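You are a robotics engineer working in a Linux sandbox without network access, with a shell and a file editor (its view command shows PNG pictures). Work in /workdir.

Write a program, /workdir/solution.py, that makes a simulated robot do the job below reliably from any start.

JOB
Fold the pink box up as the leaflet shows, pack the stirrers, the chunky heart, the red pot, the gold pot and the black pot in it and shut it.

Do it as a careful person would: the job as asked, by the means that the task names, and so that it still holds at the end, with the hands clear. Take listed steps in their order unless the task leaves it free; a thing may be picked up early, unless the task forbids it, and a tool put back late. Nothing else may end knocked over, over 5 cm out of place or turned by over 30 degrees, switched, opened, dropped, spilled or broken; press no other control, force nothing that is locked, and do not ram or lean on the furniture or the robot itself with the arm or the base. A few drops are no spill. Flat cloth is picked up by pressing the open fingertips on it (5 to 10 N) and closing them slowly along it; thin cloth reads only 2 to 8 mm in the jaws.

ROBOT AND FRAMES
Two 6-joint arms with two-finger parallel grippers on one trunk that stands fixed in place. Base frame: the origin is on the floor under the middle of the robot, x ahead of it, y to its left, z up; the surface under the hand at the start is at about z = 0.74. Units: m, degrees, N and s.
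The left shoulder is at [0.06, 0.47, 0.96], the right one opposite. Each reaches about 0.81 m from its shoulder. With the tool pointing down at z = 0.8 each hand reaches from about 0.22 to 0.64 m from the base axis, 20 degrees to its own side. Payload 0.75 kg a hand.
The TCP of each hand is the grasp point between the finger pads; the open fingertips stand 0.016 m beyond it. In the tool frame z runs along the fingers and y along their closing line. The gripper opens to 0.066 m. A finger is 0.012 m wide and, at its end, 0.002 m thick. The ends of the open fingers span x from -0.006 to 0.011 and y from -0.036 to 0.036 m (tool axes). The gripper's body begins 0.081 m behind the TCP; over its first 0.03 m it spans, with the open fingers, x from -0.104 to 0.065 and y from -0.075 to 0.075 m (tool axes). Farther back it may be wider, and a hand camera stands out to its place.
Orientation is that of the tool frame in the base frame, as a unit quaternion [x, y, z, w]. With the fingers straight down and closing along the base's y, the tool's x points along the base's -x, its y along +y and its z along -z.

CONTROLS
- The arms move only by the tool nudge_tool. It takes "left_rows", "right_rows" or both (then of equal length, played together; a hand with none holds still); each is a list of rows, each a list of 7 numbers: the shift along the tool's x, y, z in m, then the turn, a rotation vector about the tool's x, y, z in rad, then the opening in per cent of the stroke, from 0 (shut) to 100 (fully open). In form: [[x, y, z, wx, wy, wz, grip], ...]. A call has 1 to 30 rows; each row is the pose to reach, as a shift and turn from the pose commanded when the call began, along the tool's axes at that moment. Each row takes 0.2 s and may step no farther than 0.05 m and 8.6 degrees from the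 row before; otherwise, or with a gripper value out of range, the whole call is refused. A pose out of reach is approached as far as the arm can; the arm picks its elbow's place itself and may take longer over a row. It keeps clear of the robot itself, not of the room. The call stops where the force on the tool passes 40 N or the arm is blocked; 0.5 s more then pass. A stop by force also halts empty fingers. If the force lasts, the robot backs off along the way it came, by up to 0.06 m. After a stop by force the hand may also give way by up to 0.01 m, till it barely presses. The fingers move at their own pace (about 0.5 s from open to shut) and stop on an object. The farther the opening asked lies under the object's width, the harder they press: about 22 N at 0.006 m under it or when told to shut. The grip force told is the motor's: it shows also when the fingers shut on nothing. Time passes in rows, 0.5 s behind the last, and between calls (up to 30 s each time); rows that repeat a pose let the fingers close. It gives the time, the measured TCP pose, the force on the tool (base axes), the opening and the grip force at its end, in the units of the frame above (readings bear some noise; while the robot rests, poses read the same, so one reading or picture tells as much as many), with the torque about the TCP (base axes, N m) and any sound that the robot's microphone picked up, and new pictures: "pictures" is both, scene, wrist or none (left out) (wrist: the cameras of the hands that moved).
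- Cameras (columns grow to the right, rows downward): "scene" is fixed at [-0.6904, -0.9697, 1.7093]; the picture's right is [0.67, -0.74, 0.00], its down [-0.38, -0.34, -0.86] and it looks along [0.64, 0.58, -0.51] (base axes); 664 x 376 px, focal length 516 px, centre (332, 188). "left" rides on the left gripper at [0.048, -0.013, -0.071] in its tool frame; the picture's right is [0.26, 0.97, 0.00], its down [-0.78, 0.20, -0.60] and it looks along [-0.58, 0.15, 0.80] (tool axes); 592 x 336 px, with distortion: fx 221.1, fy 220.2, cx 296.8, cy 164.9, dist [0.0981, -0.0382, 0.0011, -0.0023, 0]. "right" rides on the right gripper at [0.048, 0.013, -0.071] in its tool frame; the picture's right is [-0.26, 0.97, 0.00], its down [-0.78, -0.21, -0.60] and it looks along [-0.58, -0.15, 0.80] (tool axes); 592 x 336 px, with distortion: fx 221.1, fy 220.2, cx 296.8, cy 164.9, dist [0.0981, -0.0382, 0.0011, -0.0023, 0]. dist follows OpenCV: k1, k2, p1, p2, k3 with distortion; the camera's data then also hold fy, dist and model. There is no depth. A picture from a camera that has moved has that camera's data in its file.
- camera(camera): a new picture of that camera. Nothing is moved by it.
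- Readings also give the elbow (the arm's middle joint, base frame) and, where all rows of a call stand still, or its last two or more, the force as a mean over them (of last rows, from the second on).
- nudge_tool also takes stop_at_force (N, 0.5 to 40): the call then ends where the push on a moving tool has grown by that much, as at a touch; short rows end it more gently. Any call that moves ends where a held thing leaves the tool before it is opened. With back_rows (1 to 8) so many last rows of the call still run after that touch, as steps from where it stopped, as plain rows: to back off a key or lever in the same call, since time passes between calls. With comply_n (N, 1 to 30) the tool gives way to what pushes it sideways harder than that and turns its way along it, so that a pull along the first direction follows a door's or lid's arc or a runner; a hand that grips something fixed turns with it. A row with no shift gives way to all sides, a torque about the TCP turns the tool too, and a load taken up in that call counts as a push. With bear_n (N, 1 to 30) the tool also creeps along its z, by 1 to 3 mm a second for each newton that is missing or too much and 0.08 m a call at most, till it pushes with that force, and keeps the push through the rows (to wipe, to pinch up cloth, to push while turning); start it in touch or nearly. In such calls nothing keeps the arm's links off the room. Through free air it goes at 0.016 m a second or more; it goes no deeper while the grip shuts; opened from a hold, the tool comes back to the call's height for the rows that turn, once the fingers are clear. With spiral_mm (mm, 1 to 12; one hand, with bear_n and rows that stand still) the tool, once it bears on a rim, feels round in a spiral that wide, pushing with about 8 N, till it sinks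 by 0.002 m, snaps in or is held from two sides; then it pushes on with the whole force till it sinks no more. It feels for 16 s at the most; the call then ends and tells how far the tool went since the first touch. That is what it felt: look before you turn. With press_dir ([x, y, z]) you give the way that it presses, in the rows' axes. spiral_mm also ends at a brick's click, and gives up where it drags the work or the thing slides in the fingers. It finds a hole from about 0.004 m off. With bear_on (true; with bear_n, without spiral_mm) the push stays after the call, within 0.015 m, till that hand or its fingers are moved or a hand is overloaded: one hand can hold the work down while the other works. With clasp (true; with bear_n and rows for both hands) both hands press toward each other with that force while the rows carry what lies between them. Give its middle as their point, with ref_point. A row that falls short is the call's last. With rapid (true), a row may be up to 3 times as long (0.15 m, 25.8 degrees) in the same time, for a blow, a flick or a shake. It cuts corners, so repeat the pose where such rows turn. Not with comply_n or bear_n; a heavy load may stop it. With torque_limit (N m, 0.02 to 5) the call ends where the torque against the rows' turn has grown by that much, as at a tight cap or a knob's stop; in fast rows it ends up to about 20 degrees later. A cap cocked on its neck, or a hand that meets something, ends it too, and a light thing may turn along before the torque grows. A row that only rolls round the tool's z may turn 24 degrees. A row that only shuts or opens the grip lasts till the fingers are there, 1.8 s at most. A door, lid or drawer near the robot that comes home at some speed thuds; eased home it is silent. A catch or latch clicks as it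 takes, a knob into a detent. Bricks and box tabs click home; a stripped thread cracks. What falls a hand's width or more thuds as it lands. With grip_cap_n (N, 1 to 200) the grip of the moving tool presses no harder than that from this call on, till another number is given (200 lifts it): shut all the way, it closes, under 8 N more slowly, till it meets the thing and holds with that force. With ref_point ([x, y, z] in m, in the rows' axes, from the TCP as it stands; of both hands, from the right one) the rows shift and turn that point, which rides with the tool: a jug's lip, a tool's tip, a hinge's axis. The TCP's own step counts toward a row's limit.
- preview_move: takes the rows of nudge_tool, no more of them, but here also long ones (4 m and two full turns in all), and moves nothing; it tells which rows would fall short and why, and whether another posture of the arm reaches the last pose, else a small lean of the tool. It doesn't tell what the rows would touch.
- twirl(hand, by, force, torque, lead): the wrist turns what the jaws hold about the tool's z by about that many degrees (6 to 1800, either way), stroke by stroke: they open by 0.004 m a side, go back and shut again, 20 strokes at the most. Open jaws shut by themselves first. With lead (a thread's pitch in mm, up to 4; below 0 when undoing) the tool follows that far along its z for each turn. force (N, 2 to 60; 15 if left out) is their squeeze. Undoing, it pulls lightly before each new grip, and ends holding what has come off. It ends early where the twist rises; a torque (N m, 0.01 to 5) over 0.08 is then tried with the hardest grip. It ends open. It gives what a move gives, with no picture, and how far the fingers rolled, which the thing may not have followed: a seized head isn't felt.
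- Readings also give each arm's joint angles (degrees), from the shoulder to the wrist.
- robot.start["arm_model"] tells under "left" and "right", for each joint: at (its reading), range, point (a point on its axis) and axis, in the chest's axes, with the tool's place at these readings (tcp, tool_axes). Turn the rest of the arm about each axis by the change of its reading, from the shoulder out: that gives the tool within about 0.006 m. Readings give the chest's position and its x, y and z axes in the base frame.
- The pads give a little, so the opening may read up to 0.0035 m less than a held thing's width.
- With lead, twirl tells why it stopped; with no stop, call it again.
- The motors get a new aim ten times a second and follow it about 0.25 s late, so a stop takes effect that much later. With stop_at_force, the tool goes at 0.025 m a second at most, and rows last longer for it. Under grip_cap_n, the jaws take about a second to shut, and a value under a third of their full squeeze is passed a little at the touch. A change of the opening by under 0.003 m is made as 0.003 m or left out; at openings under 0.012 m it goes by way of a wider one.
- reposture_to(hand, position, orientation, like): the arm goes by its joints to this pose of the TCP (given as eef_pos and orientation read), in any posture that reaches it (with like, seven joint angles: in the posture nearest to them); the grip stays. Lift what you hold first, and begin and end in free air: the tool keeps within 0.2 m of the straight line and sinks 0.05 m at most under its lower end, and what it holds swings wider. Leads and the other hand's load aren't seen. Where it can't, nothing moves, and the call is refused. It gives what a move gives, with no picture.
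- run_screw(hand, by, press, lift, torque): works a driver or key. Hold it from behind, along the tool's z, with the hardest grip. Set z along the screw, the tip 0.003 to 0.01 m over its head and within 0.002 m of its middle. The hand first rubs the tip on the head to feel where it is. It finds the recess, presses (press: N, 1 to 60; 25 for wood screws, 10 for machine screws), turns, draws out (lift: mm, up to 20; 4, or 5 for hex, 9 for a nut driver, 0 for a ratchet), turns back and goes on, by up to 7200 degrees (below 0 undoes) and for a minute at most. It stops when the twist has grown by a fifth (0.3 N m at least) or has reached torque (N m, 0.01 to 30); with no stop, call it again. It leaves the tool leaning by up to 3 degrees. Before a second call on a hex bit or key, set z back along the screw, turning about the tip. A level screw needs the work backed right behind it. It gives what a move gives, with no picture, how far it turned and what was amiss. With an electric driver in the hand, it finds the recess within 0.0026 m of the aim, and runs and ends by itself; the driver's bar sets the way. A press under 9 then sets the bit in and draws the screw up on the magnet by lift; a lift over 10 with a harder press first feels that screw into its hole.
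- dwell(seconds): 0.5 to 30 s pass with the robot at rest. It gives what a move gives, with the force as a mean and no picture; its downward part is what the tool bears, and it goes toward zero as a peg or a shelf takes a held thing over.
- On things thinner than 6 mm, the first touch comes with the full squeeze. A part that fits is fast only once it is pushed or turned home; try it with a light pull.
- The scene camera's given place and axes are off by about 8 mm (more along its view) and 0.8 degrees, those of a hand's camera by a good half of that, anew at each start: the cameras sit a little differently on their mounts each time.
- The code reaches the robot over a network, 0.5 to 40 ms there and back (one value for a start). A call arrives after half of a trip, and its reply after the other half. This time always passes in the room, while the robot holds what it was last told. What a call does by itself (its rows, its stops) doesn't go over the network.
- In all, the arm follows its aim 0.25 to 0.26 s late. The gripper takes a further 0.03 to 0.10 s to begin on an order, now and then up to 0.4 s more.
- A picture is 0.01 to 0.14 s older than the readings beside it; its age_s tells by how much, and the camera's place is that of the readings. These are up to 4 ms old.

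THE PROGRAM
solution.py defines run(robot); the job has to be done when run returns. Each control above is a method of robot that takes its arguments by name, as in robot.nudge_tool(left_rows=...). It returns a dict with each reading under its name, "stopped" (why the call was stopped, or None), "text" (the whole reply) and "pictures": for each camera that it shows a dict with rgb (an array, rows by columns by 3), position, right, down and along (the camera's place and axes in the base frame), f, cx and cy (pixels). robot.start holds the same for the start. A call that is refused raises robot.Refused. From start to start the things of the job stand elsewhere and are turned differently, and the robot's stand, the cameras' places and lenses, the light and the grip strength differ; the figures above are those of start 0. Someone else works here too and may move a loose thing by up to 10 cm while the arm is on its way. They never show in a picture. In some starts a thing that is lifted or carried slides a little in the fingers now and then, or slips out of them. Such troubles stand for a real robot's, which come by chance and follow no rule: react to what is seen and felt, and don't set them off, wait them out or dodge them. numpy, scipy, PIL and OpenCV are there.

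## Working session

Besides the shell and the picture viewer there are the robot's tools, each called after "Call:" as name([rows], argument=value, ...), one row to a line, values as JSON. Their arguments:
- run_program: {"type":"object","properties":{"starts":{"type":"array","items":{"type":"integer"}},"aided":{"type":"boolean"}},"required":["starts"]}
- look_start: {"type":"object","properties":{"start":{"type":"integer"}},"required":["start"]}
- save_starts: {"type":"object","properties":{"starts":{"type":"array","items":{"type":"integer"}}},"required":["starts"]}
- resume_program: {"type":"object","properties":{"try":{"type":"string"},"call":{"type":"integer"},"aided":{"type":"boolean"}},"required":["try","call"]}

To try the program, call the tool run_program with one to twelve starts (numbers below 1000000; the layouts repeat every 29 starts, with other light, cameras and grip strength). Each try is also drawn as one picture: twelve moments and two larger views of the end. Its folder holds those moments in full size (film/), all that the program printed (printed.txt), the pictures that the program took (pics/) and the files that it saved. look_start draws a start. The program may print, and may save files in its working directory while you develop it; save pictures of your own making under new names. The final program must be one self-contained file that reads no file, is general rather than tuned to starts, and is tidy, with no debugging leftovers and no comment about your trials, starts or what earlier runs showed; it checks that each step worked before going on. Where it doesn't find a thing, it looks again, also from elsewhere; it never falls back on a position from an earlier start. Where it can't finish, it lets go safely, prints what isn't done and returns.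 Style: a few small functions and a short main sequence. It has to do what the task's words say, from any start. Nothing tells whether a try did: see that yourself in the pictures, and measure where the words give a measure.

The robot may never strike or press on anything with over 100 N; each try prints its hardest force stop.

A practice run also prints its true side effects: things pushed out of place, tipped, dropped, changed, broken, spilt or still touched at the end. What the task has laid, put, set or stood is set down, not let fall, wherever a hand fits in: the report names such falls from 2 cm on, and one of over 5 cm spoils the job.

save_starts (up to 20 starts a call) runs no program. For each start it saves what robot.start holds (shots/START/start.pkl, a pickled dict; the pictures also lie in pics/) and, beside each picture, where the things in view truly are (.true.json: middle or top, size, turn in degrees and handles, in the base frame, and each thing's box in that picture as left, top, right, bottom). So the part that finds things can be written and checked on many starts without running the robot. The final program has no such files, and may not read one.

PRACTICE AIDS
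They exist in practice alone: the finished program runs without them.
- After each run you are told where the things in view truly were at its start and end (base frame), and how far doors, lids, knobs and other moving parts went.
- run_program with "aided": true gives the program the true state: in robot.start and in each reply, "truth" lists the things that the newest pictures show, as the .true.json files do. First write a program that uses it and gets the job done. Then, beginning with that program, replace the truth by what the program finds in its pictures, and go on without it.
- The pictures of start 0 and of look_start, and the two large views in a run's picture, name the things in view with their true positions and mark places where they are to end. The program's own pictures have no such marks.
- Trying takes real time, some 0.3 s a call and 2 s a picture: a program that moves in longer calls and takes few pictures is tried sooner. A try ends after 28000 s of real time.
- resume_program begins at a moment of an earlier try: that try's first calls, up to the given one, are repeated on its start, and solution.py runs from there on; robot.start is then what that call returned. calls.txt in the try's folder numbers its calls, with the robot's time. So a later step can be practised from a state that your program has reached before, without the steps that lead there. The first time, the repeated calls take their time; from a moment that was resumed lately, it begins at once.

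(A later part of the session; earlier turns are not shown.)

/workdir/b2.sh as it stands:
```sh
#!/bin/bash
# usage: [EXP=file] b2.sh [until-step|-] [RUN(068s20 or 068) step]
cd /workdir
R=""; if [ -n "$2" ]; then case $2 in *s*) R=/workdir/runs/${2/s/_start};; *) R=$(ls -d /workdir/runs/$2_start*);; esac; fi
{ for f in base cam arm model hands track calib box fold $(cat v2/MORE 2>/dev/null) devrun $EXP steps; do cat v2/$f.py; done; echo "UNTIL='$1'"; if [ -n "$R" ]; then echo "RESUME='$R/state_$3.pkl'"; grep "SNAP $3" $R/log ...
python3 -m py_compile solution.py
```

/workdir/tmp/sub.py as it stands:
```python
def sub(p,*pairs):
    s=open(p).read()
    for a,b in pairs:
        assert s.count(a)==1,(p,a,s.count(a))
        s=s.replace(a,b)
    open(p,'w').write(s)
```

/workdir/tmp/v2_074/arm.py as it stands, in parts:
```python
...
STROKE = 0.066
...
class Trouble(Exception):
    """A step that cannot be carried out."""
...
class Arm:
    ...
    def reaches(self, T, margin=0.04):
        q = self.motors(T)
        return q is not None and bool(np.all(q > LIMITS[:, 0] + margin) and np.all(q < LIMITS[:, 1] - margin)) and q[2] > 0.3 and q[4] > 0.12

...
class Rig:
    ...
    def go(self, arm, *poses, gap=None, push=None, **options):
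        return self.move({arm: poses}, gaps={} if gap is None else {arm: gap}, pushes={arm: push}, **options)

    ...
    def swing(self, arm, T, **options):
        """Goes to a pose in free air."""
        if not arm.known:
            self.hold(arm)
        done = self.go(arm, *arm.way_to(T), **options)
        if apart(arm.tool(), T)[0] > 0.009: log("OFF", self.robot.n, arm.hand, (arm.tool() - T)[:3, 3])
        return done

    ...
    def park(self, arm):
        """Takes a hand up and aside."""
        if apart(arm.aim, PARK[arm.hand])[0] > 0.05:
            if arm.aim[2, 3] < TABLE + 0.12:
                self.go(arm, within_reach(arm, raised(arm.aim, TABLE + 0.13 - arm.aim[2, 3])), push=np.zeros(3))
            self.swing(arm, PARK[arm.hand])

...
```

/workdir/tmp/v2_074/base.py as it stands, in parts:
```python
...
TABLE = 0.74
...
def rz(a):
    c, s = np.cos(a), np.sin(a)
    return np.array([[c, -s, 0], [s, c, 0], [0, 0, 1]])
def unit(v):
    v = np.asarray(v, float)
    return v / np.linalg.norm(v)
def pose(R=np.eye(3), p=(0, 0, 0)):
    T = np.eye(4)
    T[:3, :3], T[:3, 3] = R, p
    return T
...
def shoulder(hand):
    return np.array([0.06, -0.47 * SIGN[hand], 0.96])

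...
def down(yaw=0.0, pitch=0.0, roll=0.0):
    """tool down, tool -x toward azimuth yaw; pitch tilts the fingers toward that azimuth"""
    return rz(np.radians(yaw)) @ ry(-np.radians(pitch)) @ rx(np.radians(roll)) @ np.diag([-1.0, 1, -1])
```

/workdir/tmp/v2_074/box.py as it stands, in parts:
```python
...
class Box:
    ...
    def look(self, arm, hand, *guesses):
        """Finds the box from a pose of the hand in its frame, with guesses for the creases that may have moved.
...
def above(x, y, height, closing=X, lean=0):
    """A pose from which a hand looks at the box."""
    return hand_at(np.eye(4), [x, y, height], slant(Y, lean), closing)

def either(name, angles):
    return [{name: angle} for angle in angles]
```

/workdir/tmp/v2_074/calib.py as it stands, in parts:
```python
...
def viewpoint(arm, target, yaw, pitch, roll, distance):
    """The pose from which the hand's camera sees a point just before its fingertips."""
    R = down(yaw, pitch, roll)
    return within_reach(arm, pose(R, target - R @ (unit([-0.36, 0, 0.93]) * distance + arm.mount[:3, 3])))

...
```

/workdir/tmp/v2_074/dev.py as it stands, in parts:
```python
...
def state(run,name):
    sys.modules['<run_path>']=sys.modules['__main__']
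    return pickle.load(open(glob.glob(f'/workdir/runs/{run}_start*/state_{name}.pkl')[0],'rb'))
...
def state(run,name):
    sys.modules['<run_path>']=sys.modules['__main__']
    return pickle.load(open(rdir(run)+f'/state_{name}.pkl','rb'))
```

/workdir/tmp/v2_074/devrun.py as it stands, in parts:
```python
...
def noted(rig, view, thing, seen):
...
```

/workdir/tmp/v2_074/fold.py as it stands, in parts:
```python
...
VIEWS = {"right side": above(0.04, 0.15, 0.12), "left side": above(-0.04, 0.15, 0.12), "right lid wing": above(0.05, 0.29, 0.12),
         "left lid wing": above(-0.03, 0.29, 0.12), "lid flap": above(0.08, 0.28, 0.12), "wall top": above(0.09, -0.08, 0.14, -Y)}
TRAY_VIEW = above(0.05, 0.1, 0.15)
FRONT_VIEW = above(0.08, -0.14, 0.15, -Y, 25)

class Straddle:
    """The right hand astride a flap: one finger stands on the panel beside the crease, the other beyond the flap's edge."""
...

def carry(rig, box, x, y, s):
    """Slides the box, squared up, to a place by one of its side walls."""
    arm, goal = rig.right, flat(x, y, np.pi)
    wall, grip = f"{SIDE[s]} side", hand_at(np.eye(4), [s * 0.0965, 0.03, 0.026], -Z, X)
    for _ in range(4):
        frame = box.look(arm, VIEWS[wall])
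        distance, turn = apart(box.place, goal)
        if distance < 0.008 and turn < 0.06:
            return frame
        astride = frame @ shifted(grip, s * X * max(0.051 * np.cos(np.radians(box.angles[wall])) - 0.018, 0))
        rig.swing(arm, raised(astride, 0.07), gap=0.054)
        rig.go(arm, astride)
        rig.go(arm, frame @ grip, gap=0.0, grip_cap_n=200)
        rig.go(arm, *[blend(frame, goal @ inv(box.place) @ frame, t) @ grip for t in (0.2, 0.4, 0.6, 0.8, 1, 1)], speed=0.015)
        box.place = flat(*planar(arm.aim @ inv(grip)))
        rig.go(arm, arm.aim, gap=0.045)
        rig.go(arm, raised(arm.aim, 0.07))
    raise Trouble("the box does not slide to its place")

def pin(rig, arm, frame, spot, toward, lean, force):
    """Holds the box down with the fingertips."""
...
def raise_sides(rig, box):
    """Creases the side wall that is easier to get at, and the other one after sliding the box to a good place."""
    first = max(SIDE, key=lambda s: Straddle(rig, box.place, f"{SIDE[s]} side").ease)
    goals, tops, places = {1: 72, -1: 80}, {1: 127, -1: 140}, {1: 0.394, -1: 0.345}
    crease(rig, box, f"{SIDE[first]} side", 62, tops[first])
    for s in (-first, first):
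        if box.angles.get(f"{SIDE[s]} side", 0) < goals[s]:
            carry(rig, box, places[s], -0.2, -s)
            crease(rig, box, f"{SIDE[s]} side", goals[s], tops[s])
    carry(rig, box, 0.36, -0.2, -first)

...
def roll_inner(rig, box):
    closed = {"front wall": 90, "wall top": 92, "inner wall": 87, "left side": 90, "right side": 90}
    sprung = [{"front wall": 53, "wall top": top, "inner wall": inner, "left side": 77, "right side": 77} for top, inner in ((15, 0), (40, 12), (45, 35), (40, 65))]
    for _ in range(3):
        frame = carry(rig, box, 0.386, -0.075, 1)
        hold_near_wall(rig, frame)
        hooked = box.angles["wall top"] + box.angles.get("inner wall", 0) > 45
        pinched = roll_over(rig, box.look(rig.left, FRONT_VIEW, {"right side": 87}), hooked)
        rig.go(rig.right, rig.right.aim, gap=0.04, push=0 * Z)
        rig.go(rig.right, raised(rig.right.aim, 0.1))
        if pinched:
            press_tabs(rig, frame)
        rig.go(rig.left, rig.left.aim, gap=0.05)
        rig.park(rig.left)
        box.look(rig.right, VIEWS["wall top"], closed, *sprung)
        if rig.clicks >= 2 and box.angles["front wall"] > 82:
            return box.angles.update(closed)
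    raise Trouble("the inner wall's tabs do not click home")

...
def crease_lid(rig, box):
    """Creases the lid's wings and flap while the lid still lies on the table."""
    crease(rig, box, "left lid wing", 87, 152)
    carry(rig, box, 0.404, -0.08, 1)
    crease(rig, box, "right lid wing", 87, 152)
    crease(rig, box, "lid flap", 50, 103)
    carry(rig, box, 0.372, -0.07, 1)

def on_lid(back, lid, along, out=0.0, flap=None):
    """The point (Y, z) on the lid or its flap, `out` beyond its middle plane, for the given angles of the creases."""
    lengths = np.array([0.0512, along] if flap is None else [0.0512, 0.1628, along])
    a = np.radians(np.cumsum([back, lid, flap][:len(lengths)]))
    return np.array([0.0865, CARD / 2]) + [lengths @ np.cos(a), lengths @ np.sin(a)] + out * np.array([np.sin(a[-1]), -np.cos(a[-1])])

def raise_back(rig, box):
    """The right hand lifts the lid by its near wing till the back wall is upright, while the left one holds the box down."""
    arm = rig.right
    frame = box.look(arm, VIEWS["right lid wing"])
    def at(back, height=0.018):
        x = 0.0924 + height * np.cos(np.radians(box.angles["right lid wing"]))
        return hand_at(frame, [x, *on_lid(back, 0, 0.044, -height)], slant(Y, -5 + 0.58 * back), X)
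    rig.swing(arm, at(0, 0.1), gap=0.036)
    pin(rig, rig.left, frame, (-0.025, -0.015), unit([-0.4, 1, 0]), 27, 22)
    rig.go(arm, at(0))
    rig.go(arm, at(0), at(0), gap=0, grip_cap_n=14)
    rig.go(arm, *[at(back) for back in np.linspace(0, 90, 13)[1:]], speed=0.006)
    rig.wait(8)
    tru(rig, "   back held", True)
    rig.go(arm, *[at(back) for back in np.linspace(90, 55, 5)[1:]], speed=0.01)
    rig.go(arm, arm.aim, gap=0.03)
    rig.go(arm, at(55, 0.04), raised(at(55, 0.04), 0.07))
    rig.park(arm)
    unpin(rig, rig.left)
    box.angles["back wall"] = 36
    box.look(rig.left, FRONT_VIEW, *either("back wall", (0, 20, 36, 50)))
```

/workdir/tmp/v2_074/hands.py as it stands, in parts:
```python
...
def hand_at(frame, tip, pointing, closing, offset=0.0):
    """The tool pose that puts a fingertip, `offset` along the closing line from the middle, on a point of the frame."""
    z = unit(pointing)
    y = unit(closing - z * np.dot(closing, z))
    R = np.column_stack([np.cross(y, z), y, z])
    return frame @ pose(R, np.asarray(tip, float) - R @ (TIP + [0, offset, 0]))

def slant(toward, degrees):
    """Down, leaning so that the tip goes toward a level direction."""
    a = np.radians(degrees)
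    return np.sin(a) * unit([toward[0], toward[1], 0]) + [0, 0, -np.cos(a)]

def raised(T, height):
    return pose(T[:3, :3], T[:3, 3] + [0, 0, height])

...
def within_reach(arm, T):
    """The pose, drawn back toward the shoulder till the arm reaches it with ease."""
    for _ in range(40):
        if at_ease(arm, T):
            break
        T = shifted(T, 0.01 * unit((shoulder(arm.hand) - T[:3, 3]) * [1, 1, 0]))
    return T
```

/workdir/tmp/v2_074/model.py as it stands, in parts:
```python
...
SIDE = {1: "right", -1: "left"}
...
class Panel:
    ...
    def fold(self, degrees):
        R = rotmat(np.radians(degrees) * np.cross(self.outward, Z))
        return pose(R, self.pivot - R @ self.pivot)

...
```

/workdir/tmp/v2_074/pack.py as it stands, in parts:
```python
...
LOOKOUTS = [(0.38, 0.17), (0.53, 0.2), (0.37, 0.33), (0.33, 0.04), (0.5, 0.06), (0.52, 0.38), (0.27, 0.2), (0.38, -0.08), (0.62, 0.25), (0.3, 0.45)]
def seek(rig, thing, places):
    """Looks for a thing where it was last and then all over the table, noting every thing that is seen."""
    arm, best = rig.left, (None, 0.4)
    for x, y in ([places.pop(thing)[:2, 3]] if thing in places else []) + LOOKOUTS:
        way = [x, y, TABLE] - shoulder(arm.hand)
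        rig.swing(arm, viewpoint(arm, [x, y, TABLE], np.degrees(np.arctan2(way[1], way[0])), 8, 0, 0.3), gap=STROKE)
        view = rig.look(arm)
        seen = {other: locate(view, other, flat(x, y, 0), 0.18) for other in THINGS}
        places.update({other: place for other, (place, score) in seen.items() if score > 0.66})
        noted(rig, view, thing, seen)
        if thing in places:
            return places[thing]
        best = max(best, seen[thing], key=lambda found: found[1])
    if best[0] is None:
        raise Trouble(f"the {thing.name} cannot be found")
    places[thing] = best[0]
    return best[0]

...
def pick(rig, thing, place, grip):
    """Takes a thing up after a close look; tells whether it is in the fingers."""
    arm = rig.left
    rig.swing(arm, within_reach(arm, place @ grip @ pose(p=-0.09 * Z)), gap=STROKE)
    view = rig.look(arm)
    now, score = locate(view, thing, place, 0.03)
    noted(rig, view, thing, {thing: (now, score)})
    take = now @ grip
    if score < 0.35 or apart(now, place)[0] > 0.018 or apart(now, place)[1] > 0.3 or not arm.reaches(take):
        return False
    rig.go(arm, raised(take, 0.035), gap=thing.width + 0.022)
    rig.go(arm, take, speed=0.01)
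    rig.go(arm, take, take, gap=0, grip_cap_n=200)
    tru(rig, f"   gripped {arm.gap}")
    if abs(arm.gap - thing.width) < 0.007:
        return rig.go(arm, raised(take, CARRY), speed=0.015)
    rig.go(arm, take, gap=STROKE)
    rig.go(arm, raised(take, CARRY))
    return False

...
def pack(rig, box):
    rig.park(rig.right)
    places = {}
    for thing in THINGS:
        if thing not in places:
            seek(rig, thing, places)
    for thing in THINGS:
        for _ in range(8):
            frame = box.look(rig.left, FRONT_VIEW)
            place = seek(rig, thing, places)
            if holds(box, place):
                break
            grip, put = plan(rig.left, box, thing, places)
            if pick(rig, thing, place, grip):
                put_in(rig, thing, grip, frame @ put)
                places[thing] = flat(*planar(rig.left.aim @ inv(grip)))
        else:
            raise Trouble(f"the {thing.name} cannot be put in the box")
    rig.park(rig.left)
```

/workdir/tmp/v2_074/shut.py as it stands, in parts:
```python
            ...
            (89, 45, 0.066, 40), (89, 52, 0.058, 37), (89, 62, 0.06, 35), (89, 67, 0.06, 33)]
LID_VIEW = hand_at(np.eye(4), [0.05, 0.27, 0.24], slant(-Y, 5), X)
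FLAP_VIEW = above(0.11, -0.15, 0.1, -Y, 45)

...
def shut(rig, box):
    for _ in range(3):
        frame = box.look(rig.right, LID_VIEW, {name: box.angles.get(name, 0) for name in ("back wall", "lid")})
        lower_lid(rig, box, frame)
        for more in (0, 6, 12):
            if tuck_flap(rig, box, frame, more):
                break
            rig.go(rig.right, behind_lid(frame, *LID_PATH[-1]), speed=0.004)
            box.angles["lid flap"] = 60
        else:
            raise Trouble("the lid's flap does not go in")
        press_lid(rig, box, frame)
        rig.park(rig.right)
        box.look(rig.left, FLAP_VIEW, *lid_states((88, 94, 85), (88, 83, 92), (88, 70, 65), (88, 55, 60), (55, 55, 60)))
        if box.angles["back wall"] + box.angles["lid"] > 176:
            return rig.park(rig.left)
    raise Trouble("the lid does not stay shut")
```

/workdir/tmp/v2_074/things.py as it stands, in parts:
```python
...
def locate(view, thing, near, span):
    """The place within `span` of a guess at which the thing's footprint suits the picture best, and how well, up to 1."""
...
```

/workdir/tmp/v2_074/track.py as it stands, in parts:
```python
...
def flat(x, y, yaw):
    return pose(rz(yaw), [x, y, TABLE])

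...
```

View /workdir/tmp/m.png

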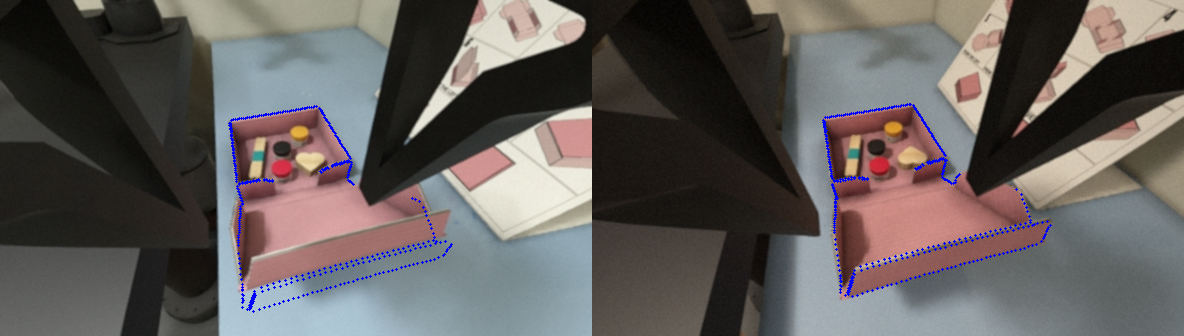

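```bash
cd /workdir && python3 - <<'EOF'
exec(open('tmp/sub.py').read())
sub('v2/fold.py',
('''def carry(rig, box, x, y, s):
    """Slides the box, squared up, to a place by one of its side walls."""
    arm, goal = rig.right, flat(x, y, np.pi)
''','''def carry(rig, box, x, y):
    """Slides the box, squared up, to a place by one of its raised side walls."""
    arm, goal = rig.right, flat(x, y, np.pi)
    s = max(SIDE, key=lambda s: (box.angles.get(f"{SIDE[s]} side", 0) > 55, s * (box.place[0, 3] - 0.355)))
'''),
('carry(rig, box, places[s], -0.2, -s)','carry(rig, box, places[s], -0.2)'),
('carry(rig, box, 0.36, -0.2, -first)','carry(rig, box, 0.36, -0.2)'),
('carry(rig, box, 0.386, -0.075, 1)','carry(rig, box, 0.386, -0.075)'),
('carry(rig, box, 0.404, -0.08, 1)','carry(rig, box, 0.404, -0.08)'),
('carry(rig, box, 0.372, -0.07, 1)','carry(rig, box, 0.372, -0.07)'),
('''FRONT_VIEW = above(0.08, -0.14, 0.15, -Y, 25)
''','''FRONT_VIEW = above(0.08, -0.14, 0.15, -Y, 25)
LID_VIEW = above(0.05, 0.27, 0.24, X, -5)
'''),
('''def raise_back(rig, box):
    """The right hand lifts the lid by its near wing till the back wall is upright, while the left one holds the box down."""
    arm = rig.right
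    frame = box.look(arm, VIEWS["right lid wing"])
    def at(back, height=0.018):
        x = 0.0924 + height * np.cos(np.radians(box.angles["right lid wing"]))
        return hand_at(frame, [x, *on_lid(back, 0, 0.044, -height)], slant(Y, -5 + 0.58 * back), X)
    rig.swing(arm, at(0, 0.1), gap=0.036)
    pin(rig, rig.left, frame, (-0.025, -0.015), unit([-0.4, 1, 0]), 27, 22)
    rig.go(arm, at(0))
    rig.go(arm, at(0), at(0), gap=0, grip_cap_n=14)
    rig.go(arm, *[at(back) for back in np.linspace(0, 90, 13)[1:]], speed=0.006)
''','''def lift_lid(rig, box):
    """The right hand lifts the lid by its near wing till the back wall is upright, while the left one holds the box down."""
    arm = rig.right
    frame, rest = box.look(arm, VIEWS["right lid wing"]), box.angles.get("back wall", 0)
    def at(back, height=0.018):
        x = 0.0924 + height * np.cos(np.radians(box.angles["right lid wing"]))
        return hand_at(frame, [x, *on_lid(back, 0, 0.044, -height)], slant(Y, -5 + 0.58 * back), X)
    rig.swing(arm, at(rest, 0.1), gap=0.036)
    pin(rig, rig.left, frame, (-0.025, -0.015), unit([-0.4, 1, 0]), 27, 22)
    rig.go(arm, at(rest))
    rig.go(arm, at(rest), at(rest), gap=0, grip_cap_n=14)
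    rig.go(arm, *[at(back) for back in np.linspace(rest, 90, 13)[1:]], speed=0.006)
'''),
('''    box.angles["back wall"] = 36
    box.look(rig.left, FRONT_VIEW, *either("back wall", (0, 20, 36, 50)))
''','''    rig.park(rig.left)

def raise_back(rig, box):
    for _ in range(3):
        lift_lid(rig, box)
        box.angles["back wall"] = 36
        box.look(rig.right, LID_VIEW, *either("back wall", range(0, 50, 7)))
        if box.angles["back wall"] > 20:
            return rig.park(rig.right)
    raise Trouble("the back wall does not come up")
'''))
sub('v2/shut.py',
('''LID_VIEW = hand_at(np.eye(4), [0.05, 0.27, 0.24], slant(-Y, 5), X)
''',''),
('''{name: box.angles.get(name, 0) for name in ("back wall", "lid")})''','''*[{"back wall": box.angles["back wall"] + more, "lid": box.angles.get("lid", 0)} for more in (-7, 0, 7)])'''))
sub('v2/pack.py',
('''    rig.park(rig.right)
''',''),
('''    arm, best = rig.left, (None, 0.4)
    for x, y in ([places.pop(thing)[:2, 3]] if thing in places else []) + LOOKOUTS:
        way = [x, y, TABLE] - shoulder(arm.hand)
        rig.swing(arm, viewpoint(arm, [x, y, TABLE], np.degrees(np.arctan2(way[1], way[0])), 8, 0, 0.3), gap=STROKE)
''','''    arm, best = rig.left, (None, 0.4)
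    last = [places.pop(thing)[:2, 3]] * 2 if thing in places else []
    for i, (x, y) in enumerate(last + LOOKOUTS):
        way = [x, y, TABLE] - shoulder(arm.hand)
        rig.swing(arm, viewpoint(arm, [x, y, TABLE], np.degrees(np.arctan2(way[1], way[0])) - 50 * (i % 2), 8, 0, 0.3), gap=STROKE)
'''),
('''    rig.swing(arm, within_reach(arm, place @ grip @ pose(p=-0.09 * Z)), gap=STROKE)
    view = rig.look(arm)
    now, score = locate(view, thing, place, 0.03)
    noted(rig, view, thing, {thing: (now, score)})
    take = now @ grip
''','''    now, score = place, 0
    for turn in (0, 0.7, -0.7):
        T = within_reach(arm, place @ pose(rz(turn)) @ grip @ pose(p=-0.09 * Z))
        if score < 0.35 and arm.reaches(T):
            rig.swing(arm, T, gap=STROKE)
            view = rig.look(arm)
            now, score = locate(view, thing, place, 0.03)
            noted(rig, view, thing, {thing: (now, score)})
    take = now @ grip
'''),
('''    rig.go(arm, raised(take, 0.035), gap=thing.width + 0.022)
''','''    rig.swing(arm, raised(take, 0.035), gap=thing.width + 0.022)
'''))
EOF
cat > tmp/a3.py <<'EOF'
exec(open('v2/dev.py').read())
n,rig,box,_=state('074s16','pack'); arm=rig.left
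for x,y in LOOKOUTS+[(0.28,0.1),(0.66,0.2),(0.28,0.36),(0.42,-0.12),(0.31,-0.07)]:
    way=[x,y,TABLE]-shoulder('left'); o=[]
    for d in (0,-50,50):
        T=viewpoint(arm,[x,y,TABLE],np.degrees(np.arctan2(way[1],way[0]))+d,8,0,0.3); o.append((arm.reaches(T),(T[:3,3]*100).round().astype(int).tolist()))
    print((x,y),*o)
EOF
python3 tmp/a3.py | sed 's/True/T/g; s/False/F/g'
```

```text
(0.38, 0.17) (np.T_, [32, 24, 94]) (np.T_, [40, 26, 94]) (np.T_, [29, 17, 94])
(0.53, 0.2) (np.T_, [46, 26, 94]) (np.T_, [53, 29, 94]) (np.T_, [44, 18, 94])
(0.37, 0.33) (np.T_, [29, 38, 94]) (np.T_, [36, 42, 94]) (np.T_, [28, 30, 94])
(0.33, 0.04) (np.T_, [29, 12, 94]) (np.T_, [37, 12, 94]) (np.T_, [24, 6, 94])
(0.5, 0.06) (np.T_, [44, 13, 94]) (np.T_, [52, 15, 94]) (np.T_, [41, 6, 94])
(0.52, 0.38) (np.T_, [43, 41, 94]) (np.T_, [49, 46, 94]) (np.T_, [44, 33, 94])
(0.27, 0.2) (np.T_, [23, 28, 94]) (np.T_, [30, 28, 94]) (np.T_, [18, 22, 94])
(0.38, -0.08) (np.T_, [35, 0, 94]) (np.T_, [42, 1, 94]) (np.T_, [29, -5, 94])
(0.62, 0.25) (np.T_, [54, 29, 94]) (np.T_, [60, 34, 94]) (np.T_, [54, 22, 94])
(0.3, 0.45) (np.T_, [21, 47, 94]) (np.T_, [26, 53, 94]) (np.T_, [23, 40, 94])
(0.28, 0.1) (np.T_, [25, 18, 94]) (np.T_, [32, 18, 94]) (np.T_, [19, 13, 94])
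(0.66, 0.2) (np.T_, [58, 25, 94]) (np.T_, [62, 30, 94]) (np.T_, [57, 18, 94])
(0.28, 0.36) (np.T_, [21, 41, 94]) (np.T_, [27, 45, 94]) (np.T_, [19, 34, 94])
(0.42, -0.12) (np.T_, [38, -3, 94]) (np.T_, [42, 2, 94]) (np.T_, [31, -5, 94])
(0.31, -0.07) (np.T_, [28, 2, 94]) (np.T_, [36, 1, 94]) (np.T_, [23, -3, 94])
```

```bash
cd /workdir && python3 - <<'EOF'
exec(open('tmp/sub.py').read())
sub('v2/pack.py',
('''    last = [places.pop(thing)[:2, 3]] * 2 if thing in places else []
    for i, (x, y) in enumerate(last + LOOKOUTS):
''','''    lookouts = [(*spot, 0) for spot in LOOKOUTS]
    if thing in places:
        last = places.pop(thing)[:2, 3]
        lookouts[:0] = (*last, 0), (*last, -50)
    for x, y, turn in lookouts:
'''),
(' - 50 * (i % 2), 8',' + turn, 8'))
EOF
./b2.sh -
```

```text
(no output)
```

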